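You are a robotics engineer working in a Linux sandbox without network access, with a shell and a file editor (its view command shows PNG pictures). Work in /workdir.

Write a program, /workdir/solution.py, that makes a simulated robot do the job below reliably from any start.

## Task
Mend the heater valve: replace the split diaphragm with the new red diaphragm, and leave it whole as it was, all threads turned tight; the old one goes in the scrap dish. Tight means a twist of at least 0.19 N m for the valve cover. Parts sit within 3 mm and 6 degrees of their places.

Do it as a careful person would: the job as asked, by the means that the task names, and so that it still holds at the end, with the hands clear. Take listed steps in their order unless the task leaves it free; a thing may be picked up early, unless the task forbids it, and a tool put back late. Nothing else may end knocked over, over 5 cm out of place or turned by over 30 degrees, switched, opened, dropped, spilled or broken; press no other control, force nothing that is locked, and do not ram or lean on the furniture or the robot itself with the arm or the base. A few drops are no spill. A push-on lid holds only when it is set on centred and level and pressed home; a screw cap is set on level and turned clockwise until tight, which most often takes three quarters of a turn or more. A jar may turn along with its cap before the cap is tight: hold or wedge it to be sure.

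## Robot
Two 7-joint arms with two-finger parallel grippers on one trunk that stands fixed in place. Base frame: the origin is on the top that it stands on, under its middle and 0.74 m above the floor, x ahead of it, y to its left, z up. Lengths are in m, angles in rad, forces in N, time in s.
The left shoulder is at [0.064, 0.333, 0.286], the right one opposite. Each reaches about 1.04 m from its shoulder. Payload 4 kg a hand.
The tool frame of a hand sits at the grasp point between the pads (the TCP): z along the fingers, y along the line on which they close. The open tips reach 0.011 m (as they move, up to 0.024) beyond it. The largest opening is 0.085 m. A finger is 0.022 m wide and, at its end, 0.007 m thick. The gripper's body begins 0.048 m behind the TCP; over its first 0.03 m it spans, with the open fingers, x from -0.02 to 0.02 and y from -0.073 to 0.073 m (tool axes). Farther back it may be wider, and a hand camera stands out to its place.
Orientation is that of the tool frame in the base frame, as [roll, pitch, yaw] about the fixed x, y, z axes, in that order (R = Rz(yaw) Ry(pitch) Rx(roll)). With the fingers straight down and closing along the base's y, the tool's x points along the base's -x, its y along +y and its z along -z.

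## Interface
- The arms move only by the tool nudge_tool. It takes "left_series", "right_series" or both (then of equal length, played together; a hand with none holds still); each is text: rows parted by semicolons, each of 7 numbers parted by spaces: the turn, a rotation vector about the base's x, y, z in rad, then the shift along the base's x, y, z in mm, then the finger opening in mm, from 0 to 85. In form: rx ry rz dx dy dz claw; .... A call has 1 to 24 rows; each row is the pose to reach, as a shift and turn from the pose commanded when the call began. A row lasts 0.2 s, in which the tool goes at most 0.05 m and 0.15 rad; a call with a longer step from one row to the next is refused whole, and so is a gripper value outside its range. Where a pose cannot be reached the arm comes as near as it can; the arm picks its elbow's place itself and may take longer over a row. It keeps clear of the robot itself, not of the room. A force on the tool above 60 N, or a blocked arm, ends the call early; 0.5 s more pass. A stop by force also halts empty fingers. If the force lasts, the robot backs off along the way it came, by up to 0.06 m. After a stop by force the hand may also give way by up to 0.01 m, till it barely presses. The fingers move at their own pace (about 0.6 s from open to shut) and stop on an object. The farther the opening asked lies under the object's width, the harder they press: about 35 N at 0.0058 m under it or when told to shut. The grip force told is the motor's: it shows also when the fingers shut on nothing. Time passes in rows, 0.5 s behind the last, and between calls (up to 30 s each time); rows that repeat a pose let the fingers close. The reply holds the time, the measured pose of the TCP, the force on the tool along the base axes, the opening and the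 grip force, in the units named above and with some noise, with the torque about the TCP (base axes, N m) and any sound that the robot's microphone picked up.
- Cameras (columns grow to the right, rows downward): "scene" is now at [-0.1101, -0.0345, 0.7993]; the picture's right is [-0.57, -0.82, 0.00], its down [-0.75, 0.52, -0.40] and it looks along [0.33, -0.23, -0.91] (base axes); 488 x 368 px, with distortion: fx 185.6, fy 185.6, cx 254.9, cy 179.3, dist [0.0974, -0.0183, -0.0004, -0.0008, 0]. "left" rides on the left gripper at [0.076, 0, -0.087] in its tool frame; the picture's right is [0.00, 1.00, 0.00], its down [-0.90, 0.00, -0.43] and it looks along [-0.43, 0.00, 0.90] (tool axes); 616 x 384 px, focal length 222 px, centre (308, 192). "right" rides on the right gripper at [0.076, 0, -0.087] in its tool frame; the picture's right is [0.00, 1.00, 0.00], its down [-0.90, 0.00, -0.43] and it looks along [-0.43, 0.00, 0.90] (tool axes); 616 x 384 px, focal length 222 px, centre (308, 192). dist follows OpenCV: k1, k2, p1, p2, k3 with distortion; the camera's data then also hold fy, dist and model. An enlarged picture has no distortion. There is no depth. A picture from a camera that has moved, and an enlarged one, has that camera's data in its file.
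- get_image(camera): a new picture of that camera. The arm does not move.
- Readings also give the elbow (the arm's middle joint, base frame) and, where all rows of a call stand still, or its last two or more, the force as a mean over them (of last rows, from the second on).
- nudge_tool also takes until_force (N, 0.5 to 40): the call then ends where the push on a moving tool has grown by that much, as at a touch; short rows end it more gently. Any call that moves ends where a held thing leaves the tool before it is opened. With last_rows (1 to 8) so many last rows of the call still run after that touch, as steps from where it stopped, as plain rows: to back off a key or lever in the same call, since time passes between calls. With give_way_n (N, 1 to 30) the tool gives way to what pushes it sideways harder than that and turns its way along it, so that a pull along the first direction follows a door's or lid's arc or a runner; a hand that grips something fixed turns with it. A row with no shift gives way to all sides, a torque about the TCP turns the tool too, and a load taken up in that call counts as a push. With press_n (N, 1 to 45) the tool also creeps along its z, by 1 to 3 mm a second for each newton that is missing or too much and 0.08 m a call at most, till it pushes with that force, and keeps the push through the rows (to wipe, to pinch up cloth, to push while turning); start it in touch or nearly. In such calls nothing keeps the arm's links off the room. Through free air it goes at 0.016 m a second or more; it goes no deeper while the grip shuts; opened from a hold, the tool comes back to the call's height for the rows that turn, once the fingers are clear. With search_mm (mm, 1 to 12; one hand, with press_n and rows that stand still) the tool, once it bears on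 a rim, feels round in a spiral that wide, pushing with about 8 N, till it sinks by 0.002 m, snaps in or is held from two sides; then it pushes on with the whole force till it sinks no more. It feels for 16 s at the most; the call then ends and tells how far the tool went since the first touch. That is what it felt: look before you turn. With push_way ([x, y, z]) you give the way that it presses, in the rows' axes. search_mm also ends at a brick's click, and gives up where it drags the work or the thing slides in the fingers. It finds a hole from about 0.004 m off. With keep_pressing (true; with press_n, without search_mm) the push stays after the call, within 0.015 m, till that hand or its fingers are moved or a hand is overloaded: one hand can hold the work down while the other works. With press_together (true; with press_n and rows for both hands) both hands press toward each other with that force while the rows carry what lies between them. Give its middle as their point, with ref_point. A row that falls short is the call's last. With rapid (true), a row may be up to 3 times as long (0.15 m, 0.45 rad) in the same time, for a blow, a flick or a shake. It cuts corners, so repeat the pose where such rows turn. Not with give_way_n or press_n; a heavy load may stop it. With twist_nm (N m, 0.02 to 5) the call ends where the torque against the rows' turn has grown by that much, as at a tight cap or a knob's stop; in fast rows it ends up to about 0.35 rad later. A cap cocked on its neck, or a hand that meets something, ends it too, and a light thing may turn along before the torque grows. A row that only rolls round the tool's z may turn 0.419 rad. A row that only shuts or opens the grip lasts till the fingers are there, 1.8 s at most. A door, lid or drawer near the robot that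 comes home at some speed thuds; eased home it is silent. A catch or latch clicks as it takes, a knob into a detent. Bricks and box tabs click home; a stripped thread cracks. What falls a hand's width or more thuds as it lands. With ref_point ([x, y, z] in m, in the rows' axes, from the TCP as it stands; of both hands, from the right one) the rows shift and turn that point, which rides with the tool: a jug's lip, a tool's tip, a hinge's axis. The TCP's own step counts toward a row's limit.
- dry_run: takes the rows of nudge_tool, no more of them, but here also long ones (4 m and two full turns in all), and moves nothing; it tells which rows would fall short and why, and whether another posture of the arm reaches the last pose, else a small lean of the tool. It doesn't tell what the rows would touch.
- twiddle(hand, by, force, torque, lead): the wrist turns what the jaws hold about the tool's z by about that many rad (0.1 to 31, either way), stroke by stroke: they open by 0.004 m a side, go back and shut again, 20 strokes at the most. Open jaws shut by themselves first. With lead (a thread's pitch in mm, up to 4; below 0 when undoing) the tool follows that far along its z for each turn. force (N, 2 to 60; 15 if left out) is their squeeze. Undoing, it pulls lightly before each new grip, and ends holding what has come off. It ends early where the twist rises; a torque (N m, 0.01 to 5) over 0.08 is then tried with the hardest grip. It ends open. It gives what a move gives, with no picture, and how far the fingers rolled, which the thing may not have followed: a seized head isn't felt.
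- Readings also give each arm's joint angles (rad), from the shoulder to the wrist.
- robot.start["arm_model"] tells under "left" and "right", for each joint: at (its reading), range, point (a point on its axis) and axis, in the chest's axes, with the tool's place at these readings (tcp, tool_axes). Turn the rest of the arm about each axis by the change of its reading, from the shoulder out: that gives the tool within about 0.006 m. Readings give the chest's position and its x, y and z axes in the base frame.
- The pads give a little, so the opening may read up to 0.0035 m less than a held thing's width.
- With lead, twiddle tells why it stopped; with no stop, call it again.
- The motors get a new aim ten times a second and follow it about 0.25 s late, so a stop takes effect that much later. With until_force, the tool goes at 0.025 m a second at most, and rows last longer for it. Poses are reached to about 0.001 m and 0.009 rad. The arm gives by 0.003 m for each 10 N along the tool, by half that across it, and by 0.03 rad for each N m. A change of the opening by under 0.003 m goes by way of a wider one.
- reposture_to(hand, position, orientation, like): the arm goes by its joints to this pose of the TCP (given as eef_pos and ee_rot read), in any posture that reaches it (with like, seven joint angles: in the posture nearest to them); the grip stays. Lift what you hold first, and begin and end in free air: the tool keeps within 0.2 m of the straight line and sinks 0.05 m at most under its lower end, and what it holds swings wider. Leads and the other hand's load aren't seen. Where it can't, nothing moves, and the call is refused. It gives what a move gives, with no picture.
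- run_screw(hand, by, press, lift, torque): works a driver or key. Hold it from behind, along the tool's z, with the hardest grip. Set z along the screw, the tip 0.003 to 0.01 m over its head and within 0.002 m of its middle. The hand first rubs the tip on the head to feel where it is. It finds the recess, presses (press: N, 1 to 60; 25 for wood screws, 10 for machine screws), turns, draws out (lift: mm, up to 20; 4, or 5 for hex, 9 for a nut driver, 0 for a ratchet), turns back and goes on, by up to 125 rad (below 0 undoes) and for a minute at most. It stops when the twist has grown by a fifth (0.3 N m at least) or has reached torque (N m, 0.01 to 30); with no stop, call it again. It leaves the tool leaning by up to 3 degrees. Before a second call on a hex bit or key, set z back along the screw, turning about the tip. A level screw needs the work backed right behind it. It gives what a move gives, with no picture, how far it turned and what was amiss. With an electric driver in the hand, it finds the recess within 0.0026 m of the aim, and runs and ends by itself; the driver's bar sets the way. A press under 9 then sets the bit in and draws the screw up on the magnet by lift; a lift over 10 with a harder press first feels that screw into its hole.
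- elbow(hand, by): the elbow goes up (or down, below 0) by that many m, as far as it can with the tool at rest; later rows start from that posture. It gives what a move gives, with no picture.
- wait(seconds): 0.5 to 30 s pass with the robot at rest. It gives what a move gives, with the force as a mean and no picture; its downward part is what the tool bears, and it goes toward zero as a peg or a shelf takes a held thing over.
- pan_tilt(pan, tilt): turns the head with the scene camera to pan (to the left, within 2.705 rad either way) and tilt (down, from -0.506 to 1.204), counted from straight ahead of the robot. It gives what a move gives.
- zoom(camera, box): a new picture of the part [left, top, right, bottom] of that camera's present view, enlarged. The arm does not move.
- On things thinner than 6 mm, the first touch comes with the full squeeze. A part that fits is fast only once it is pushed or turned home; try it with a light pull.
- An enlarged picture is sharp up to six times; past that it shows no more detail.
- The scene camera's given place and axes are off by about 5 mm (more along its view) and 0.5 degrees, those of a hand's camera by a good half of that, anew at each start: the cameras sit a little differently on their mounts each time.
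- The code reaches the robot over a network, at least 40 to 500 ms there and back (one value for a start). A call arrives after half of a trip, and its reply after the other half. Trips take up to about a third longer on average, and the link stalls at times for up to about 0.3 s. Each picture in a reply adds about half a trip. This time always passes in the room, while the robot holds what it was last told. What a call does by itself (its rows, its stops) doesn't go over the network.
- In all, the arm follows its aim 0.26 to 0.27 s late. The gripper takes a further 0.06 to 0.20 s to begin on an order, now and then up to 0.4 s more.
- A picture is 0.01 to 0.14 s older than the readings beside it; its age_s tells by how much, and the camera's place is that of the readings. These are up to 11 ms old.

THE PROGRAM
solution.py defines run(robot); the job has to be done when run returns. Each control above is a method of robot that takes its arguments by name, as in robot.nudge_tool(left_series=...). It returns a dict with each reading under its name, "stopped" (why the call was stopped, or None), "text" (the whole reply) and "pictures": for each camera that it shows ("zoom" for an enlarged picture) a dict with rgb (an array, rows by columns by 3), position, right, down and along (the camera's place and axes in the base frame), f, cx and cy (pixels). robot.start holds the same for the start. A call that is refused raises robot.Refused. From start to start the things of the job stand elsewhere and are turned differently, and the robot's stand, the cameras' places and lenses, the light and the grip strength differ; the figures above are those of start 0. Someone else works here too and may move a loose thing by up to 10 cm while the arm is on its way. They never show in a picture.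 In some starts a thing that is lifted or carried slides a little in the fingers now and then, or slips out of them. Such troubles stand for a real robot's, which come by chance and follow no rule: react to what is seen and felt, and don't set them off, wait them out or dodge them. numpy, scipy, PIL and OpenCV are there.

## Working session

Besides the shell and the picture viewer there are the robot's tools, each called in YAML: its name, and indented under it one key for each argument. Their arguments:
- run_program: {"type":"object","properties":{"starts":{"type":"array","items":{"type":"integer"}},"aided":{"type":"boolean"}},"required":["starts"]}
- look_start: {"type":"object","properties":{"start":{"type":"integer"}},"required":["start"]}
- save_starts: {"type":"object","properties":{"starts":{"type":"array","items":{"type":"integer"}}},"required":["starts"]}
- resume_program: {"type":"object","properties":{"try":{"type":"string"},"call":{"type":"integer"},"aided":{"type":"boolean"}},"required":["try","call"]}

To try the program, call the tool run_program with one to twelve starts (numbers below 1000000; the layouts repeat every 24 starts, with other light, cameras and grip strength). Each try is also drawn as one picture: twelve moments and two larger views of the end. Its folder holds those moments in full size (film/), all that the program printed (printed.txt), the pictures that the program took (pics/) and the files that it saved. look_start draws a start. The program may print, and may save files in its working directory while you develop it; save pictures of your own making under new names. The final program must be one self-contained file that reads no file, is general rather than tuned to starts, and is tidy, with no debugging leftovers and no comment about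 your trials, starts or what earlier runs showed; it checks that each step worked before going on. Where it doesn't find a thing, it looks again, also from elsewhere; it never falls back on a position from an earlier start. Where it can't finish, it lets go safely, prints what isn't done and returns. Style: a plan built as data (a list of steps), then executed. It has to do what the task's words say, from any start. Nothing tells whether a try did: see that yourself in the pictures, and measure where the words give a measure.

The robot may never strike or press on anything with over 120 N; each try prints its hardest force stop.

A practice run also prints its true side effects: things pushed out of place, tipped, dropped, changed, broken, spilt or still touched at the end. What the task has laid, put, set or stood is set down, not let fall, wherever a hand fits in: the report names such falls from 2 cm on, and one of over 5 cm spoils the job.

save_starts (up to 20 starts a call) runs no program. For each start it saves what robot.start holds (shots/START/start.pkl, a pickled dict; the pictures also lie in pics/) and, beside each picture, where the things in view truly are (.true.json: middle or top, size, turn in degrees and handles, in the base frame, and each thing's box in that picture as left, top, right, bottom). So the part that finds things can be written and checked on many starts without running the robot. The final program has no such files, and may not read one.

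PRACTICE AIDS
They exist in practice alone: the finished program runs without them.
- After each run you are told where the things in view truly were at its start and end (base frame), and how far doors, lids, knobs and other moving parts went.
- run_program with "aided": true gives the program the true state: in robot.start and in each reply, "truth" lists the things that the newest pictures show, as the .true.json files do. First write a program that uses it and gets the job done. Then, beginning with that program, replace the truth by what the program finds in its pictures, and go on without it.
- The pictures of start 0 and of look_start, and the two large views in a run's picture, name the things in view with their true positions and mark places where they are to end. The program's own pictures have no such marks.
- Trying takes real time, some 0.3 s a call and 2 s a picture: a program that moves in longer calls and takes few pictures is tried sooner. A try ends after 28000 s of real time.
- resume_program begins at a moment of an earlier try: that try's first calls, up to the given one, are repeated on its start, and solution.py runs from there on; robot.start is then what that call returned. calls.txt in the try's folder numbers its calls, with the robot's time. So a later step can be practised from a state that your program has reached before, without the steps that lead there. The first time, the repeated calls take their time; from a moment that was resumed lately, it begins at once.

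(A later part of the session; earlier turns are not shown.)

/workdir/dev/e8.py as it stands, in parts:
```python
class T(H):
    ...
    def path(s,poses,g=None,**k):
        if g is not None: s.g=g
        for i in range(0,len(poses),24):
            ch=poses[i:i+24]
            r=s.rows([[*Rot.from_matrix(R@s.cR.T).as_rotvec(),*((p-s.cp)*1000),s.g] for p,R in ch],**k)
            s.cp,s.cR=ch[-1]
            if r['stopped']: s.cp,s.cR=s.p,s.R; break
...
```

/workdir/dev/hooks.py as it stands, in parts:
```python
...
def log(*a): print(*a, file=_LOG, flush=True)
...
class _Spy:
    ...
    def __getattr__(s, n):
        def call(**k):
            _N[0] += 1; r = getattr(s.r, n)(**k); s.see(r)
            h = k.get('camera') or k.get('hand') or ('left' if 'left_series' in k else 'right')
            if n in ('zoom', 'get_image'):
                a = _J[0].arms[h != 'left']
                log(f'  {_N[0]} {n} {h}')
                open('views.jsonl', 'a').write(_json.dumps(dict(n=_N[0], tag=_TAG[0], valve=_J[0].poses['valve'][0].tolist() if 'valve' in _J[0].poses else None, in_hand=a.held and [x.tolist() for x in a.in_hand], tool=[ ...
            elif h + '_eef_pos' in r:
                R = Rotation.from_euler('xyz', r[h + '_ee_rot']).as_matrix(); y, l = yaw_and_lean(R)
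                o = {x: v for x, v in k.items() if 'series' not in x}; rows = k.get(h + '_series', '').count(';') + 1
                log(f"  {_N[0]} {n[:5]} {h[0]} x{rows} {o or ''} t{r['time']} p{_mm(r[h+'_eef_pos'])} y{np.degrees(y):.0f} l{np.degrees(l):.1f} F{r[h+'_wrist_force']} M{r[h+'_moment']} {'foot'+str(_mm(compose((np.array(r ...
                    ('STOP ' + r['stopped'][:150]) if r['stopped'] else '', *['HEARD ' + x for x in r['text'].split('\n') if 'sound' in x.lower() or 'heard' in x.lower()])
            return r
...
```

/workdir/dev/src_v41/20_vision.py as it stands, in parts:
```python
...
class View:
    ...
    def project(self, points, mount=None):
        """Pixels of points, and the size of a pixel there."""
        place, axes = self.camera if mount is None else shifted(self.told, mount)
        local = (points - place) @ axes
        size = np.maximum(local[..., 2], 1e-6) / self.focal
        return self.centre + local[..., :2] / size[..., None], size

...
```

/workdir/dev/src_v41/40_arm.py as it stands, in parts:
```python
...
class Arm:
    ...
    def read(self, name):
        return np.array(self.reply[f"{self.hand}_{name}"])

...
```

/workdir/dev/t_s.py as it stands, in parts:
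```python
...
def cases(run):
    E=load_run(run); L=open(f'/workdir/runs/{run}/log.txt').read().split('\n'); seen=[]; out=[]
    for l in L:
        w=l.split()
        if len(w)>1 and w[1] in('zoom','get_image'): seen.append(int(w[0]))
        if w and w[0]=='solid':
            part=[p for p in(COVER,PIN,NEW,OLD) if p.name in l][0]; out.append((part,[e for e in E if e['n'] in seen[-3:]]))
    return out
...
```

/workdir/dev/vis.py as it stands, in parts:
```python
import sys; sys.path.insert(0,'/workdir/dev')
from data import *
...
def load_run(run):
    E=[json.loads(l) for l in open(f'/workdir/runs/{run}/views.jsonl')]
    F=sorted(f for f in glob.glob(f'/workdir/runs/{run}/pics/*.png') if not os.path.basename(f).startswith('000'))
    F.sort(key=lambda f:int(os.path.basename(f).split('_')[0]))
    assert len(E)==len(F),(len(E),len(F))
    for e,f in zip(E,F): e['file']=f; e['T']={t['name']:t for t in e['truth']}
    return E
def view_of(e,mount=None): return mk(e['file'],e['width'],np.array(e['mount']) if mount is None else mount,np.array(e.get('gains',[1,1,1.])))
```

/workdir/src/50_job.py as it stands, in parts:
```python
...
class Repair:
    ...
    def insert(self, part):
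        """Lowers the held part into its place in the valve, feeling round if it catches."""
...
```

run_program:
  starts: [346,348,349,350,351,352,353,354,355,356,357,358]
  aided: true

```text
start 346: the program ran to its end; ended at 890 s after 421 calls; force stops 0; side effects: none; picture: runs/044_start346/film.png
truly, at the start (base frame, m): heater valve middle [0.286, 0.266, 0.028], turned -173.0 degrees; red diaphragm middle [0.247, 0.064, 0.009], turned -65.0 degrees; push pin middle [0.286, 0.266, 0.081], turned -173.0 degrees; valve cover middle [0.286, 0.266, 0.072], turned -173.0 degrees; scrap top [0.131, 0.139, 0.004], turned 171.0 degrees; heater valve leaflet middle [0.323, -0.098, 0.133], turned 177.0 degrees; repair mat middle [0.575, 0.171, 0.004], turned 151.0 degrees; scrap dish middle [0.131, 0.139, 0.01], turned 171.0 degrees
truly, at the end (base frame, m): heater valve middle [0.286, 0.267, 0.028], turned -173.0 degrees; red diaphragm middle [0.285, 0.267, 0.059], turned -80.0 degrees; push pin middle [0.137, 0.342, 0.01], turned 159.0 degrees; valve cover middle [0.37, 0.11, 0.027], turned 30.0 degrees; split diaphragm middle [0.131, 0.138, 0.013], turned 104.0 degrees; scrap top [0.13, 0.139, 0.004], turned 171.0 degrees; heater valve leaflet middle [0.323, -0.098, 0.133], turned 177.0 degrees
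fit the red diaphragm: DEV dropped
fit the red diaphragm: DEV dropped
fit the push pin: DEV dropped
fit the push pin: the push pin is not to be seen
fit the push pin: the push pin is not to be seen
fit the push pin: the push pin could not be measured
fit the push pin: the push pin could not be measured
fit the push pin: the push pin could not be measured
fit the push pin: the push pin could not be measured
fit the push pin: the push pin could not be measured
fit the push pin: there is no clear way
fit the push pin: there is no clear way
fit the push pin: the fingers did not get the push pin
fit the push pin: there is no clear way
fit the push pin: the fingers did not get the push pin
fit the push pin: there is no clear way
Not done: fit the push pin

start 348: the program ran to its end; ended at 458 s after 235 calls; force stops 0; side effects: none; picture: runs/044_start348/film.png
truly, at the start (base frame, m): heater valve middle [0.326, 0.203, 0.028], turned 151.0 degrees; red diaphragm middle [0.509, 0.202, 0.017], turned 7.0 degrees; push pin middle [0.326, 0.203, 0.081], turned 151.0 degrees; valve cover middle [0.326, 0.203, 0.072], turned 151.0 degrees; scrap top [0.13, 0.176, 0.004], turned -164.0 degrees; heater valve leaflet middle [0.357, -0.107, 0.133], turned -169.0 degrees; repair mat middle [0.54, 0.175, 0.004], turned 180.0 degrees; scrap dish middle [0.13, 0.176, 0.01], turned -164.0 degrees
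truly, at the end (base frame, m): heater valve middle [0.326, 0.203, 0.028], turned 151.0 degrees; red diaphragm middle [0.325, 0.204, 0.059], turned 13.0 degrees; push pin middle [0.325, 0.204, 0.081], turned 138.0 degrees; valve cover middle [0.452, 0.33, 0.027], turned 37.0 degrees; split diaphragm middle [0.131, 0.172, 0.013], turned 77.0 degrees; scrap top [0.13, 0.176, 0.004], turned -164.0 degrees; scrap dish middle [0.13, 0.176, 0.01], turned -164.0 degrees; repair mat middle [0.54, 0.175, 0.004], turned 180.0 degrees; heater valve leaflet middle [0.357, -0.107, 0.133], turned -169.0 degrees
fit the red diaphragm: DEV dropped
fit the red diaphragm: DEV dropped
fit the push pin: DEV dropped
The valve is mended.

start 349: the program ran to its end; ended at 974 s after 472 calls; force stops 0; side effects: none; picture: runs/044_start349/film.png
truly, at the start (base frame, m): heater valve middle [0.355, 0.179, 0.028], turned 172.0 degrees; red diaphragm middle [0.249, 0.075, 0.009], turned 108.0 degrees; push pin middle [0.355, 0.179, 0.081], turned 172.0 degrees; valve cover middle [0.355, 0.179, 0.072], turned 172.0 degrees; scrap top [0.135, 0.167, 0.004], turned -178.0 degrees; heater valve leaflet middle [0.304, -0.107, 0.133], turned -170.0 degrees; repair mat middle [0.585, 0.137, 0.004], turned -178.0 degrees; scrap dish middle [0.135, 0.167, 0.01], turned -178.0 degrees
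truly, at the end (base frame, m): heater valve middle [0.354, 0.178, 0.028], turned 171.0 degrees; red diaphragm middle [0.353, 0.178, 0.059], turned 118.0 degrees; push pin middle [0.353, 0.178, 0.081], turned 148.0 degrees; valve cover middle [0.469, 0.308, 0.027], turned 60.0 degrees; split diaphragm middle [0.133, 0.166, 0.013], turned 128.0 degrees; scrap top [0.135, 0.167, 0.004], turned -178.0 degrees; scrap dish middle [0.135, 0.167, 0.01], turned -178.0 degrees; repair mat middle [0.585, 0.137, 0.004], turned -178.0 degrees; heater valve leaflet middle [0.304, -0.107, 0.133], turned -170.0 degrees
fit the red diaphragm: DEV dropped
fit the red diaphragm: DEV dropped
fit the push pin: DEV dropped
fit the push pin: the push pin could not be measured
fit the push pin: the push pin could not be measured
fit the push pin: the fingers did not get the push pin
fit the push pin: the push pin does not stay upright
The valve is mended.

start 350: the program ran to its end; ended at 1440 s after 637 calls; force stops 0; side effects: none; picture: runs/044_start350/film.png
truly, at the start (base frame, m): heater valve middle [0.346, -0.283, 0.028], turned -53.0 degrees; red diaphragm middle [0.252, -0.151, 0.015], turned -122.0 degrees; push pin middle [0.346, -0.283, 0.081], turned -53.0 degrees; valve cover middle [0.346, -0.283, 0.072], turned -53.0 degrees; scrap top [0.398, -0.475, 0.004], turned -71.0 degrees; heater valve leaflet middle [0.435, -0.095, 0.133], turned -45.0 degrees; scrap dish middle [0.398, -0.475, 0.01], turned -71.0 degrees
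truly, at the end (base frame, m): heater valve middle [0.346, -0.284, 0.028], turned -53.0 degrees; red diaphragm middle [0.346, -0.284, 0.059], turned -160.0 degrees; push pin middle [0.322, -0.358, 0.013], turned 0.0 degrees; valve cover middle [0.552, -0.411, 0.027], turned 150.0 degrees; split diaphragm middle [0.398, -0.476, 0.013], turned -107.0 degrees; scrap top [0.398, -0.475, 0.004], turned -71.0 degrees; scrap dish middle [0.398, -0.475, 0.01], turned -71.0 degrees; heater valve leaflet middle [0.435, -0.095, 0.133], turned -45.0 degrees; repair mat middle [0.131, -0.166, 0.004], turned -45.0 degrees
fit the red diaphragm: DEV dropped
fit the red diaphragm: the fingers did not get the red diaphragm
fit the red diaphragm: DEV dropped
fit the push pin: DEV dropped
fit the push pin: the push pin is not to be seen
fit the push pin: the push pin is not to be seen
fit the push pin: the push pin is not to be seen
fit the push pin: the push pin is not to be seen
fit the push pin: the push pin is not to be seen
fit the push pin: the push pin is not to be seen
fit the push pin: the push pin is not to be seen
fit the push pin: the push pin is not to be seen
fit the push pin: the push pin is not to be seen
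fit the push pin: the push pin is not to be seen
fit the push pin: the push pin is not to be seen
fit the push pin: the push pin is not to be seen
fit the push pin: the push pin is not to be seen
Not done: fit the push pin

start 351: the program ran to its end; ended at 684 s after 342 calls; force stops 0; side effects: none; picture: runs/044_start351/film.png
truly, at the start (base frame, m): heater valve middle [0.351, -0.23, 0.028], turned -37.0 degrees; red diaphragm middle [0.152, -0.059, 0.017], turned -37.0 degrees; push pin middle [0.351, -0.23, 0.081], turned -37.0 degrees; valve cover middle [0.351, -0.23, 0.072], turned -37.0 degrees; scrap top [0.402, -0.466, 0.004], turned -23.0 degrees; heater valve leaflet middle [0.487, -0.129, 0.133], turned -46.0 degrees; scrap dish middle [0.402, -0.466, 0.01], turned -23.0 degrees
truly, at the end (base frame, m): heater valve middle [0.351, -0.23, 0.028], turned -37.0 degrees; red diaphragm middle [0.351, -0.23, 0.059], turned -13.0 degrees; push pin middle [0.352, -0.231, 0.081], turned -36.0 degrees; valve cover middle [0.57, -0.451, 0.027], turned 150.0 degrees; split diaphragm middle [0.402, -0.467, 0.013], turned -67.0 degrees; scrap top [0.401, -0.465, 0.004], turned -23.0 degrees; heater valve leaflet middle [0.487, -0.129, 0.133], turned -46.0 degrees; repair mat middle [0.134, -0.133, 0.004], turned -37.0 degrees; scrap dish middle [0.401, -0.465, 0.01], turned -23.0 degrees
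fit the red diaphragm: DEV dropped
fit the red diaphragm: DEV dropped
fit the red diaphragm: the fingers did not get the red diaphragm
fit the red diaphragm: there is no clear way
fit the red diaphragm: there is no clear way
fit the push pin: DEV dropped
The valve is mended.

start 352: the program ran to its end; ended at 883 s after 544 calls; force stops 0; side effects: none; picture: runs/044_start352/film.png
truly, at the start (base frame, m): heater valve middle [0.352, -0.248, 0.028], turned -44.0 degrees; red diaphragm middle [0.138, -0.185, 0.017], turned 133.0 degrees; push pin middle [0.352, -0.248, 0.081], turned -44.0 degrees; valve cover middle [0.352, -0.248, 0.072], turned -44.0 degrees; scrap top [0.422, -0.458, 0.004], turned -44.0 degrees; heater valve leaflet middle [0.507, -0.15, 0.133], turned -44.0 degrees; scrap dish middle [0.422, -0.458, 0.01], turned -44.0 degrees
truly, at the end (base frame, m): heater valve middle [0.351, -0.248, 0.028], turned -43.0 degrees; red diaphragm middle [0.351, -0.248, 0.059], turned 68.0 degrees; push pin middle [0.295, -0.287, 0.013], turned -61.0 degrees; valve cover middle [0.21, 0.009, 0.027], turned -135.0 degrees; split diaphragm middle [0.422, -0.459, 0.013], turned -73.0 degrees; scrap top [0.422, -0.458, 0.004], turned -44.0 degrees; heater valve leaflet middle [0.507, -0.15, 0.133], turned -44.0 degrees; repair mat middle [0.142, -0.14, 0.004], turned -26.0 degrees; scrap dish middle [0.422, -0.458, 0.01], turned -44.0 degrees
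fit the red diaphragm: DEV dropped
fit the red diaphragm: DEV dropped
fit the push pin: DEV dropped
fit the push pin: the push pin is not to be seen
fit the push pin: the push pin is not to be seen
fit the push pin: the push pin is not to be seen
fit the push pin: the push pin is not to be seen
fit the push pin: the push pin is not to be seen
fit the push pin: the push pin is not to be seen
fit the push pin: the push pin is not to be seen
fit the push pin: the push pin is not to be seen
fit the push pin: the push pin is not to be seen
fit the push pin: the push pin is not to be seen
fit the push pin: the push pin is not to be seen
fit the push pin: the push pin is not to be seen
fit the push pin: the push pin is not to be seen
Not done: fit the push pin

start 353: the program ran to its end; ended at 1309 s after 623 calls; force stops 0; side effects: none; picture: runs/044_start353/film.png
truly, at the start (base frame, m): heater valve middle [0.314, 0.179, 0.028], turned 156.0 degrees; red diaphragm middle [0.491, 0.057, 0.014], turned -39.0 degrees; push pin middle [0.314, 0.179, 0.081], turned 156.0 degrees; valve cover middle [0.314, 0.179, 0.072], turned 156.0 degrees; scrap top [0.128, 0.139, 0.004], turned 157.0 degrees; heater valve leaflet middle [0.334, -0.104, 0.133], turned 177.0 degrees; repair mat middle [0.58, 0.139, 0.004], turned 160.0 degrees; scrap dish middle [0.128, 0.139, 0.01], turned 157.0 degrees
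truly, at the end (base frame, m): heater valve middle [0.314, 0.18, 0.028], turned 157.0 degrees; red diaphragm middle [0.314, 0.179, 0.059], turned -178.0 degrees; push pin middle [0.326, 0.252, 0.013], turned 179.0 degrees; valve cover middle [0.43, 0.308, 0.027], turned 45.0 degrees; split diaphragm middle [0.127, 0.137, 0.013], turned 82.0 degrees; scrap top [0.128, 0.14, 0.004], turned 157.0 degrees; heater valve leaflet middle [0.334, -0.104, 0.133], turned 177.0 degrees; scrap dish middle [0.128, 0.14, 0.01], turned 157.0 degrees
fit the red diaphragm: DEV dropped
fit the red diaphragm: DEV dropped
fit the red diaphragm: the red diaphragm is not between the fingers
fit the push pin: DEV dropped
fit the push pin: the push pin is not to be seen
fit the push pin: the push pin is not to be seen
fit the push pin: the push pin is not to be seen
fit the push pin: the push pin is not to be seen
fit the push pin: the push pin is not to be seen
fit the push pin: the push pin is not to be seen
fit the push pin: the push pin is not to be seen
fit the push pin: the push pin is not to be seen
fit the push pin: the push pin is not to be seen
fit the push pin: the push pin is not to be seen
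fit the push pin: the push pin is not to be seen
fit the push pin: the push pin is not to be seen
fit the push pin: the push pin is not to be seen
Not done: fit the push pin

start 354: the program ran to its end; ended at 1167 s after 564 calls; force stops 0; side effects: none; picture: runs/044_start354/film.png
truly, at the start (base frame, m): heater valve middle [0.176, 0.233, 0.028], turned -91.0 degrees; red diaphragm middle [0.286, 0.293, 0.009], turned -8.0 degrees; valve cover middle [0.176, 0.233, 0.072], turned -91.0 degrees; scrap top [0.149, 0.082, 0.004], turned -85.0 degrees; heater valve leaflet middle [0.449, 0.325, 0.133], turned -95.0 degrees; repair mat middle [0.169, 0.535, 0.004], turned -129.0 degrees; scrap dish middle [0.149, 0.082, 0.01], turned -85.0 degrees
truly, at the end (base frame, m): heater valve middle [0.174, 0.234, 0.028], turned -89.0 degrees; red diaphragm middle [0.175, 0.234, 0.059], turned -82.0 degrees; push pin middle [0.105, 0.305, 0.01], turned -57.0 degrees; valve cover middle [0.31, 0.009, 0.027], turned 135.0 degrees; split diaphragm middle [0.146, 0.083, 0.013], turned -134.0 degrees; scrap top [0.149, 0.082, 0.004], turned -85.0 degrees; scrap dish middle [0.149, 0.082, 0.01], turned -85.0 degrees
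put the cover aside: the arm did not get there (None)
fit the red diaphragm: DEV dropped
fit the red diaphragm: DEV dropped
fit the push pin: DEV dropped
fit the push pin: the push pin is not to be seen
fit the push pin: the push pin could not be measured
fit the push pin: the push pin could not be measured
fit the push pin: the push pin could not be measured
fit the push pin: the push pin is not to be seen
fit the push pin: the push pin is not to be seen
fit the push pin: the push pin is not to be seen
fit the push pin: the fingers did not get the push pin
fit the push pin: the push pin is not to be seen
fit the push pin: the fingers did not get the push pin
fit the push pin: the push pin is not to be seen
fit the push pin: the fingers did not get the push pin
fit the push pin: the push pin is not to be seen
Not done: fit the push pin

start 355: the program ran to its end; ended at 560 s after 287 calls; force stops 0; side effects: va pusher on the floor; picture: runs/044_start355/film.png
truly, at the start (base frame, m): heater valve middle [0.247, -0.363, 0.028], turned -105.0 degrees; red diaphragm middle [0.401, -0.276, 0.009], turned 150.0 degrees; valve cover middle [0.247, -0.363, 0.072], turned -105.0 degrees; scrap top [0.384, -0.491, 0.004], turned -68.0 degrees; heater valve leaflet middle [0.452, -0.087, 0.133], turned -47.0 degrees; scrap dish middle [0.384, -0.491, 0.01], turned -68.0 degrees
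truly, at the end (base frame, m): heater valve middle [0.246, -0.363, 0.028], turned -104.0 degrees; red diaphragm middle [0.246, -0.362, 0.059], turned 70.0 degrees; push pin middle [0.344, -0.25, -0.729], turned 93.0 degrees; valve cover middle [0.289, -0.21, 0.027], turned 158.0 degrees; split diaphragm middle [0.385, -0.494, 0.013], turned -119.0 degrees; scrap top [0.384, -0.491, 0.004], turned -68.0 degrees; heater valve leaflet middle [0.452, -0.087, 0.133], turned -47.0 degrees
fit the red diaphragm: DEV dropped
fit the red diaphragm: DEV dropped
fit the push pin: DEV dropped
fit the push pin: the push pin could not be measured
fit the push pin: there is no clear way
fit the push pin: there is no clear way
fit the push pin: there is no clear way
fit the push pin: there is no clear way
fit the push pin: there is no clear way
fit the push pin: there is no clear way
fit the push pin: there is no clear way
fit the push pin: there is no clear way
fit the push pin: there is no clear way
fit the push pin: there is no clear way
fit the push pin: there is no clear way
fit the push pin: there is no clear way
Not done: fit the push pin

start 356: the program ran to its end; ended at 1141 s after 530 calls; force stops 0; side effects: va board was pushed out of place; picture: runs/044_start356/film.png
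truly, at the start (base frame, m): heater valve middle [0.315, 0.245, 0.028], turned 137.0 degrees; red diaphragm middle [0.267, 0.119, 0.009], turned 108.0 degrees; push pin middle [0.315, 0.245, 0.081], turned 137.0 degrees; valve cover middle [0.315, 0.245, 0.072], turned 137.0 degrees; scrap top [0.134, 0.156, 0.004], turned -178.0 degrees; heater valve leaflet middle [0.366, -0.109, 0.133], turned 178.0 degrees; scrap dish middle [0.134, 0.156, 0.01], turned -178.0 degrees; repair mat middle [0.558, 0.254, 0.004], turned 178.0 degrees
truly, at the end (base frame, m): heater valve middle [0.315, 0.245, 0.028], turned 137.0 degrees; red diaphragm middle [0.314, 0.245, 0.059], turned 138.0 degrees; push pin middle [0.369, 0.113, 0.019], turned -155.0 degrees; valve cover middle [0.411, 0.111, 0.027], turned -15.0 degrees; split diaphragm middle [0.135, 0.158, 0.013], turned 54.0 degrees; scrap top [0.134, 0.156, 0.004], turned -178.0 degrees; heater valve leaflet middle [0.366, -0.109, 0.133], turned 178.0 degrees; scrap dish middle [0.134, 0.156, 0.01], turned -178.0 degrees; repair mat middle [0.562, 0.306, 0.004], turned 173.0 degrees
fit the red diaphragm: DEV dropped
fit the red diaphragm: DEV dropped
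fit the red diaphragm: the fingers did not get the red diaphragm
fit the red diaphragm: the red diaphragm does not stay upright
fit the push pin: DEV dropped
fit the push pin: the push pin could not be measured
fit the push pin: the fingers met something on the way to the fallen push pin
fit the push pin: the arm did not get there (None)
fit the push pin: the fingers met something on the way to the fallen push pin
fit the push pin: the arm did not get there (None)
fit the push pin: the fingers met something on the way to the fallen push pin
fit the push pin: the arm did not get there (None)
fit the push pin: the fingers met something on the way to the fallen push pin
fit the push pin: the arm did not get there (None)
fit the push pin: the fingers met something on the way to the fallen push pin
fit the push pin: the arm did not get there (None)
fit the push pin: the fingers met something on the way to the fallen push pin
fit the push pin: the arm did not get there (None)
let go safely: the arm did not get there (None)
let go safely: the arm did not get there (None)
let go safely: the arm did not get there (None)
let go safely: the arm did not get there (None)
let go safely: the arm did not get there (None)
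let go safely: the arm did not get there (None)
let go safely: the arm did not get there (None)
let go safely: the arm did not get there (None)
let go safely: the arm did not get there (None)
let go safely: the arm did not get there (None)
Not done: fit the push pin

start 357: the program ran to its end; ended at 899 s after 440 calls; force stops 0; side effects: none; picture: runs/044_start357/film.png
truly, at the start (base frame, m): heater valve middle [0.281, -0.367, 0.028], turned -62.0 degrees; red diaphragm middle [0.161, -0.16, 0.017], turned 56.0 degrees; push pin middle [0.281, -0.367, 0.081], turned -62.0 degrees; valve cover middle [0.281, -0.367, 0.072], turned -62.0 degrees; scrap top [0.411, -0.456, 0.004], turned -52.0 degrees; heater valve leaflet middle [0.478, -0.12, 0.133], turned -34.0 degrees; scrap dish middle [0.411, -0.456, 0.01], turned -52.0 degrees
truly, at the end (base frame, m): heater valve middle [0.286, -0.366, 0.028], turned -63.0 degrees; red diaphragm middle [0.286, -0.366, 0.059], turned 134.0 degrees; push pin middle [0.287, -0.366, 0.081], turned -151.0 degrees; valve cover middle [0.47, -0.321, 0.027], turned 170.0 degrees; split diaphragm middle [0.409, -0.455, 0.013], turned -70.0 degrees; scrap top [0.411, -0.456, 0.004], turned -52.0 degrees; scrap dish middle [0.411, -0.456, 0.01], turned -52.0 degrees; repair mat middle [0.144, -0.16, 0.004], turned -49.0 degrees; heater valve leaflet middle [0.478, -0.12, 0.133], turned -34.0 degrees
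fit the red diaphragm: DEV dropped
fit the red diaphragm: the arm did not get there (None)
fit the red diaphragm: the fingers did not get the red diaphragm
fit the red diaphragm: DEV dropped
fit the push pin: DEV dropped
fit the push pin: the push pin is not to be seen
fit the push pin: the push pin is not to be seen
fit the push pin: the push pin is not to be seen
fit the push pin: the push pin is not to be seen
fit the push pin: the push pin is not to be seen
fit the push pin: the push pin is not to be seen
The valve is mended.

start 358: the program ran to its end; ended at 1010 s after 523 calls; force stops 0; side effects: none; picture: runs/044_start358/film.png
truly, at the start (base frame, m): heater valve middle [0.231, 0.26, 0.028], turned -105.0 degrees; red diaphragm middle [0.279, 0.431, 0.014], turned -82.0 degrees; push pin middle [0.231, 0.26, 0.081], turned -105.0 degrees; valve cover middle [0.231, 0.26, 0.072], turned -105.0 degrees; scrap top [0.149, 0.077, 0.004], turned -87.0 degrees; heater valve leaflet middle [0.452, 0.23, 0.133], turned -93.0 degrees; repair mat middle [0.175, 0.49, 0.004], turned -90.0 degrees; scrap dish middle [0.149, 0.077, 0.01], turned -87.0 degrees
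truly, at the end (base frame, m): heater valve middle [0.231, 0.26, 0.028], turned -105.0 degrees; red diaphragm middle [0.231, 0.26, 0.059], turned 173.0 degrees; push pin middle [0.328, 0.216, 0.01], turned -133.0 degrees; valve cover middle [0.149, 0.451, 0.035], turned 173.0 degrees; split diaphragm middle [0.15, 0.077, 0.013], turned -172.0 degrees; scrap top [0.149, 0.077, 0.004], turned -87.0 degrees; heater valve leaflet middle [0.452, 0.23, 0.133], turned -93.0 degrees; scrap dish middle [0.149, 0.077, 0.01], turned -87.0 degrees; repair mat middle [0.175, 0.49, 0.004], turned -90.0 degrees
fit the red diaphragm: DEV dropped
fit the red diaphragm: DEV dropped
fit the push pin: DEV dropped
fit the push pin: the push pin could not be measured
fit the push pin: the push pin could not be measured
fit the push pin: the push pin could not be measured
fit the push pin: the push pin could not be measured
fit the push pin: the push pin could not be measured
fit the push pin: the push pin could not be measured
fit the push pin: the push pin could not be measured
fit the push pin: the push pin could not be measured
fit the push pin: the push pin could not be measured
fit the push pin: the push pin is not between the fingers
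fit the push pin: the push pin is not between the fingers
fit the push pin: the push pin is not between the fingers
fit the push pin: the push pin is not between the fingers
Not done: fit the push pin
```

```bash
cd /workdir; for s in 346 350 352 353 354 357 358; do echo "### $s"; grep -A3000 "DROPPED push" runs/044_start$s/log.txt | grep -E "DROPPED|solid|!!" | cut -c1-170 | head -14; done
```

```text
### 346
## DROPPED push pin [-21.4, 2.7, 0.0] [0.136, 0.341, 0.01] 106
!! Trouble('DEV dropped') ['fit_in', '_insert']
!! Trouble('the push pin is not to be seen') ['fit_in', 'pick_up', 'approach', 'search']
    solid push pin s0.17 at[259.0, 434.4, 4.5] axis[ 0.   -0.23  0.97] tilt13 mid[259.0, 427.8, 31.7] T[0.136, 0.341, 0.011] 106 1s
    solid push pin s0.18 at[211.9, 428.9, 5.2] axis[ 0.   -0.24  0.97] tilt14 mid[211.9, 422.2, 32.4] T[0.136, 0.341, 0.011] 106 1s
    solid push pin s0.18 at[248.5, 430.8, 4.4] axis[ 0.   -0.2   0.98] tilt12 mid[248.5, 425.1, 31.8] T[0.136, 0.341, 0.011] 106 2s
    solid push pin s0.15 at[301.6, 436.8, 2.0] axis[ 0.1  -0.12  0.99] tilt9 mid[304.5, 433.3, 29.7] T[0.136, 0.341, 0.011] 106 2s
    solid push pin s0.13 at[127.1, 419.3, 4.5] axis[-0.06 -0.23  0.97] tilt14 mid[125.5, 412.8, 31.7] T[0.136, 0.341, 0.011] 106 2s
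!! Trouble('the push pin is not to be seen') ['fit_in', 'pick_up', 'approach', 'search']
!! Trouble('the push pin could not be measured') ['fit_in', 'pick_up', 'approach']
    solid push pin s0.09 at[30.8, 487.1, 42.4] axis[-0.25 -0.62 -0.74] tilt138 mid[23.6, 469.6, 21.8] T[0.137, 0.342, 0.01] 106 1s
    solid push pin s0.10 at[-203.2, 410.9, 2.9] axis[ 0.17 -0.12  0.98] tilt12 mid[-198.4, 407.5, 30.3] T[0.137, 0.342, 0.01] 106 1s
    solid push pin s0.16 at[59.1, 512.9, 56.0] axis[-0.2  -0.   -0.98] tilt168 mid[53.5, 512.9, 28.5] T[0.137, 0.342, 0.01] 106 1s
    solid push pin s0.08 at[199.5, 419.5, 3.8] axis[-0.08 -0.23  0.97] tilt14 mid[197.2, 413.2, 31.0] T[0.137, 0.342, 0.01] 106 2s
### 350
## DROPPED push pin [-11.0, -36.2, 0.0] [0.322, -0.358, 0.013] 113
!! Trouble('DEV dropped') ['fit_in', '_insert']
!! Trouble('the push pin is not to be seen') ['fit_in', 'pick_up', 'approach', 'search']
    solid push pin s0.18 at[194.7, -548.8, 18.3] axis[0.53 0.82 0.24] tilt76 mid[209.4, -525.9, 24.9] T[0.322, -0.358, 0.013] 113 2s
    solid push pin s0.28 at[327.5, -334.9, 18.0] axis[ 0.35 -0.84  0.41] tilt66 mid[337.4, -358.5, 29.5] T[0.322, -0.358, 0.013] 113 2s
!! Trouble('the push pin is not to be seen') ['fit_in', 'pick_up', 'approach', 'search']
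!! Trouble('the push pin is not to be seen') ['fit_in', 'pick_up', 'approach', 'search']
    solid push pin s0.28 at[321.2, -340.6, 19.7] axis[ 0.97  0.03 -0.24] tilt104 mid[348.4, -339.7, 12.9] T[0.322, -0.358, 0.013] 113 2s
    solid push pin s0.17 at[193.8, -551.2, 16.3] axis[0.43 0.72 0.54] tilt57 mid[205.9, -530.9, 31.4] T[0.322, -0.358, 0.013] 113 2s
    solid push pin s0.14 at[195.2, -577.0, 4.5] axis[-0.07  0.23  0.97] tilt14 mid[193.2, -570.6, 31.7] T[0.322, -0.358, 0.013] 113 2s
!! Trouble('the push pin is not to be seen') ['fit_in', 'pick_up', 'approach', 'search']
!! Trouble('the push pin is not to be seen') ['fit_in', 'pick_up', 'approach', 'search']
    solid push pin s0.28 at[321.0, -342.7, 19.9] axis[ 0.98  0.06 -0.17] tilt100 mid[348.5, -340.9, 15.0] T[0.322, -0.358, 0.013] 113 2s
    solid push pin s0.14 at[194.6, -579.0, 4.5] axis[-0.06  0.23  0.97] tilt14 mid[193.0, -572.5, 31.7] T[0.322, -0.358, 0.013] 113 2s
### 352
## DROPPED push pin [-29.8, -19.9, 0.0] [0.295, -0.287, 0.013] 113
!! Trouble('DEV dropped') ['fit_in', '_insert']
!! Trouble('the push pin is not to be seen') ['fit_in', 'pick_up', 'approach', 'search']
    solid push pin s0.35 at[81.9, -420.2, 18.3] axis[ 0.62 -0.73 -0.29] tilt107 mid[99.3, -440.6, 10.3] T[0.295, -0.287, 0.013] 113 1s
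    solid push pin s0.22 at[67.0, -484.6, 18.2] axis[ 0.03  0.96 -0.28] tilt106 mid[67.8, -457.8, 10.3] T[0.295, -0.287, 0.013] 113 2s
!! Trouble('the push pin is not to be seen') ['fit_in', 'pick_up', 'approach', 'search']
!! Trouble('the push pin is not to be seen') ['fit_in', 'pick_up', 'approach', 'search']
    solid push pin s0.14 at[163.4, -475.1, 19.1] axis[-0.36  0.91  0.19] tilt79 mid[153.4, -449.5, 24.5] T[0.295, -0.287, 0.013] 113 1s
    solid push pin s0.31 at[80.2, -422.4, 16.6] axis[ 0.61 -0.74 -0.28] tilt106 mid[97.2, -443.2, 8.8] T[0.295, -0.287, 0.013] 113 1s
    solid push pin s0.24 at[298.3, -282.8, 28.7] axis[ 0.89 -0.   -0.45] tilt117 mid[323.2, -282.8, 16.0] T[0.295, -0.287, 0.013] 113 1s
    solid push pin s0.21 at[74.3, -472.8, -0.6] axis[ 0. -0.  1.] tilt0 mid[74.3, -472.8, 27.4] T[0.295, -0.287, 0.013] 113 1s
!! Trouble('the push pin is not to be seen') ['fit_in', 'pick_up', 'approach', 'search']
!! Trouble('the push pin is not to be seen') ['fit_in', 'pick_up', 'approach', 'search']
    solid push pin s0.34 at[80.4, -422.3, 17.3] axis[ 0.62 -0.73 -0.28] tilt106 mid[97.8, -442.8, 9.6] T[0.295, -0.287, 0.013] 113 2s
### 353
## DROPPED push pin [6.5, 33.7, 0.0] [0.326, 0.252, 0.013] 113
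!! Trouble('DEV dropped') ['fit_in', '_insert']
!! Trouble('the push pin is not to be seen') ['fit_in', 'pick_up', 'approach', 'search']
    solid push pin s0.13 at[259.3, 369.1, 43.7] axis[ 0.25  0.64 -0.73] tilt137 mid[266.4, 387.0, 23.4] T[0.326, 0.252, 0.013] 113 2s
    solid push pin s0.23 at[322.7, 225.8, 27.9] axis[ 0.1   0.89 -0.44] tilt116 mid[325.4, 250.8, 15.6] T[0.326, 0.252, 0.013] 113 2s
    solid push pin s0.11 at[486.9, 411.9, 5.2] axis[-0.1  -0.21  0.97] tilt13 mid[484.0, 406.1, 32.4] T[0.326, 0.252, 0.013] 113 2s
    solid push pin s0.14 at[138.2, 371.7, 50.8] axis[ 0.06  0.5  -0.86] tilt150 mid[139.8, 385.7, 26.6] T[0.326, 0.252, 0.013] 113 2s
!! Trouble('the push pin is not to be seen') ['fit_in', 'pick_up', 'approach', 'search']
!! Trouble('the push pin is not to be seen') ['fit_in', 'pick_up', 'approach', 'search']
    solid push pin s0.13 at[263.2, 367.7, 41.7] axis[ 0.1   0.71 -0.7 ] tilt134 mid[265.9, 387.6, 22.2] T[0.326, 0.252, 0.013] 113 2s
    solid push pin s0.24 at[323.2, 225.0, 27.7] axis[ 0.09  0.9  -0.43] tilt115 mid[325.9, 250.2, 15.7] T[0.326, 0.252, 0.013] 113 2s
    solid push pin s0.11 at[219.6, 412.4, 5.2] axis[ 0.05 -0.23  0.97] tilt14 mid[220.9, 405.8, 32.4] T[0.326, 0.252, 0.013] 113 2s
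    solid push pin s0.12 at[399.3, 408.6, 4.5] axis[-0.06 -0.23  0.97] tilt14 mid[397.7, 402.1, 31.7] T[0.326, 0.252, 0.013] 113 2s
    solid push pin s0.11 at[482.0, 411.9, 4.4] axis[ 0.   -0.21  0.98] tilt12 mid[482.0, 406.0, 31.8] T[0.326, 0.252, 0.013] 113 2s
### 354
## DROPPED push pin [-19.7, 33.9, 0.0] [0.106, 0.305, 0.01] 106
!! Trouble('DEV dropped') ['fit_in', '_insert']
!! Trouble('the push pin is not to be seen') ['fit_in', 'pick_up', 'approach', 'search']
    solid push pin s0.11 at[-57.4, 360.0, 4.5] axis[ 0.23 -0.    0.97] tilt13 mid[-50.8, 360.0, 31.7] T[0.106, 0.305, 0.01] 106 2s
    solid push pin s0.12 at[-62.4, 189.1, 4.5] axis[0.21 0.1  0.97] tilt13 mid[-56.6, 192.0, 31.7] T[0.106, 0.305, 0.01] 106 1s
    solid push pin s0.14 at[-65.0, 251.6, 5.2] axis[ 0.23 -0.06  0.97] tilt14 mid[-58.5, 250.0, 32.4] T[0.106, 0.305, 0.01] 106 1s
    solid push pin s0.12 at[-64.5, 199.5, 5.3] axis[0.24 0.03 0.97] tilt14 mid[-57.8, 200.3, 32.4] T[0.106, 0.305, 0.01] 106 1s
!! Trouble('the push pin could not be measured') ['fit_in', 'pick_up', 'approach']
!! Trouble('the push pin could not be measured') ['fit_in', 'pick_up', 'approach']
    solid push pin s0.10 at[-57.4, 380.5, 4.5] axis[0.23 0.03 0.97] tilt14 mid[-50.8, 381.3, 31.7] T[0.106, 0.305, 0.01] 106 2s
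    solid push pin s0.14 at[-92.1, 309.8, 56.9] axis[-0.12 -0.03 -0.99] tilt173 mid[-95.4, 309.0, 29.1] T[0.106, 0.305, 0.01] 106 2s
    solid push pin s0.13 at[-62.2, 186.9, 4.5] axis[0.21 0.09 0.97] tilt13 mid[-56.5, 189.5, 31.8] T[0.106, 0.305, 0.01] 106 2s
    solid push pin s0.13 at[-63.5, 248.8, 5.3] axis[ 0.23 -0.08  0.97] tilt14 mid[-57.2, 246.4, 32.4] T[0.106, 0.305, 0.01] 106 2s
!! Trouble('the push pin could not be measured') ['fit_in', 'pick_up', 'approach']
### 357
## DROPPED push pin [17.9, 45.3, 0.0] [0.321, -0.298, 0.031] 11
!! Trouble('DEV dropped') ['fit_in', '_insert']
!! Trouble('the push pin is not to be seen') ['fit_in', 'pick_up', 'approach', 'search']
    solid push pin s0.15 at[159.2, -525.8, 4.6] axis[0.03 0.24 0.97] tilt14 mid[160.0, -519.1, 31.7] T[0.321, -0.298, 0.031] 11 2s
    solid push pin s0.14 at[271.6, -571.5, 42.3] axis[-0.3  -0.62 -0.73] tilt137 mid[263.2, -588.7, 21.9] T[0.321, -0.298, 0.031] 11 2s
    solid push pin s0.13 at[181.0, -530.1, 19.4] axis[-0.72 -0.62 -0.31] tilt108 mid[160.8, -547.5, 10.8] T[0.321, -0.298, 0.031] 11 2s
!! Trouble('the push pin is not to be seen') ['fit_in', 'pick_up', 'approach', 'search']
!! Trouble('the push pin is not to be seen') ['fit_in', 'pick_up', 'approach', 'search']
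    solid push pin s0.16 at[163.9, -528.4, 5.3] axis[0.03 0.24 0.97] tilt14 mid[164.7, -521.7, 32.4] T[0.321, -0.298, 0.031] 11 2s
    solid push pin s0.14 at[283.5, -583.5, 42.2] axis[-0.4  -0.56 -0.72] tilt136 mid[272.3, -599.2, 21.9] T[0.321, -0.298, 0.031] 11 2s
!! Trouble('the push pin is not to be seen') ['fit_in', 'pick_up', 'approach', 'search']
!! Trouble('the push pin is not to be seen') ['fit_in', 'pick_up', 'approach', 'search']
    solid push pin s0.16 at[161.9, -530.7, 4.6] axis[0.03 0.24 0.97] tilt14 mid[162.8, -524.0, 31.7] T[0.321, -0.298, 0.031] 11 1s
    solid push pin s0.13 at[178.3, -542.1, 4.5] axis[0.23 0.06 0.97] tilt14 mid[184.6, -540.5, 31.7] T[0.321, -0.298, 0.031] 11 2s
### 358
## DROPPED push pin [21.0, -2.8, 0.0] [0.335, 0.222, 0.011] 107
!! Trouble('DEV dropped') ['fit_in', '_insert']
!! Trouble('the push pin could not be measured') ['fit_in', 'pick_up', 'approach']
!! Trouble('the push pin could not be measured') ['fit_in', 'pick_up', 'approach']
!! Trouble('the push pin could not be measured') ['fit_in', 'pick_up', 'approach']
    solid push pin s0.25 at[308.7, 235.8, 20.2] axis[ 0.69 -0.66 -0.31] tilt108 mid[327.9, 217.3, 11.6] T[0.328, 0.216, 0.011] 107 2s
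!! Trouble('the push pin could not be measured') ['fit_in', 'pick_up', 'approach']
!! Trouble('the push pin could not be measured') ['fit_in', 'pick_up', 'approach']
    solid push pin s0.23 at[308.7, 235.8, 20.2] axis[ 0.69 -0.66 -0.31] tilt108 mid[327.9, 217.3, 11.6] T[0.328, 0.216, 0.011] 107 2s
    solid push pin s0.14 at[476.7, -22.5, 18.5] axis[ 0.98 -0.16 -0.1 ] tilt96 mid[504.2, -27.0, 15.8] T[0.328, 0.216, 0.011] 107 2s
!! Trouble('the push pin could not be measured') ['fit_in', 'pick_up', 'approach']
!! Trouble('the push pin could not be measured') ['fit_in', 'pick_up', 'approach']
    solid push pin s0.24 at[308.5, 235.4, 20.1] axis[ 0.7  -0.65 -0.3 ] tilt108 mid[328.0, 217.1, 11.6] T[0.328, 0.216, 0.011] 107 2s
!! Trouble('the push pin could not be measured') ['fit_in', 'pick_up', 'approach']
```

```bash
cd /workdir; cat > /tmp/p8.py <<'E'
import sys,re; sys.path.insert(0,'/workdir/dev')
from vis import *
from PIL import Image
rows=[]
for s in sys.argv[1:]:
    run='044_start'+s; E=load_run(run); L=open(f'/workdir/runs/{run}/log.txt').read().split('\n')
    i0=[i for i,l in enumerate(L) if 'DROPPED push' in l][0]
    i=[i for i,l in enumerate(L) if i>i0 and 'solid' in l][0]
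    ns=[int(l.split()[0]) for l in L[i0:i] if 'get_image' in l][-3:]
    ims=[]
    for e in E:
        if e['n'] in ns:
            v=view_of(e); im=v.rgb.clip(0,255).astype(np.uint8).copy(); c=np.array(e['T']['push pin']['centre']); p=v.project(c)[0].astype(int).clip([70,50],[616-70,384-50])
            w=(v.shades['white']*255).astype(np.uint8)[...,None].repeat(3,2)
            ims+= [cv2.resize(x[p[1]-50:p[1]+50,p[0]-70:p[0]+70],(238,170),interpolation=cv2.INTER_CUBIC) for x in (im,w)]
    rows.append(np.hstack(ims))
Image.fromarray(np.vstack(rows)).save('/tmp/p1.png')
E
python3 /tmp/p8.py 346 350 352 353 354 357 358
```

```text
(no output)
```

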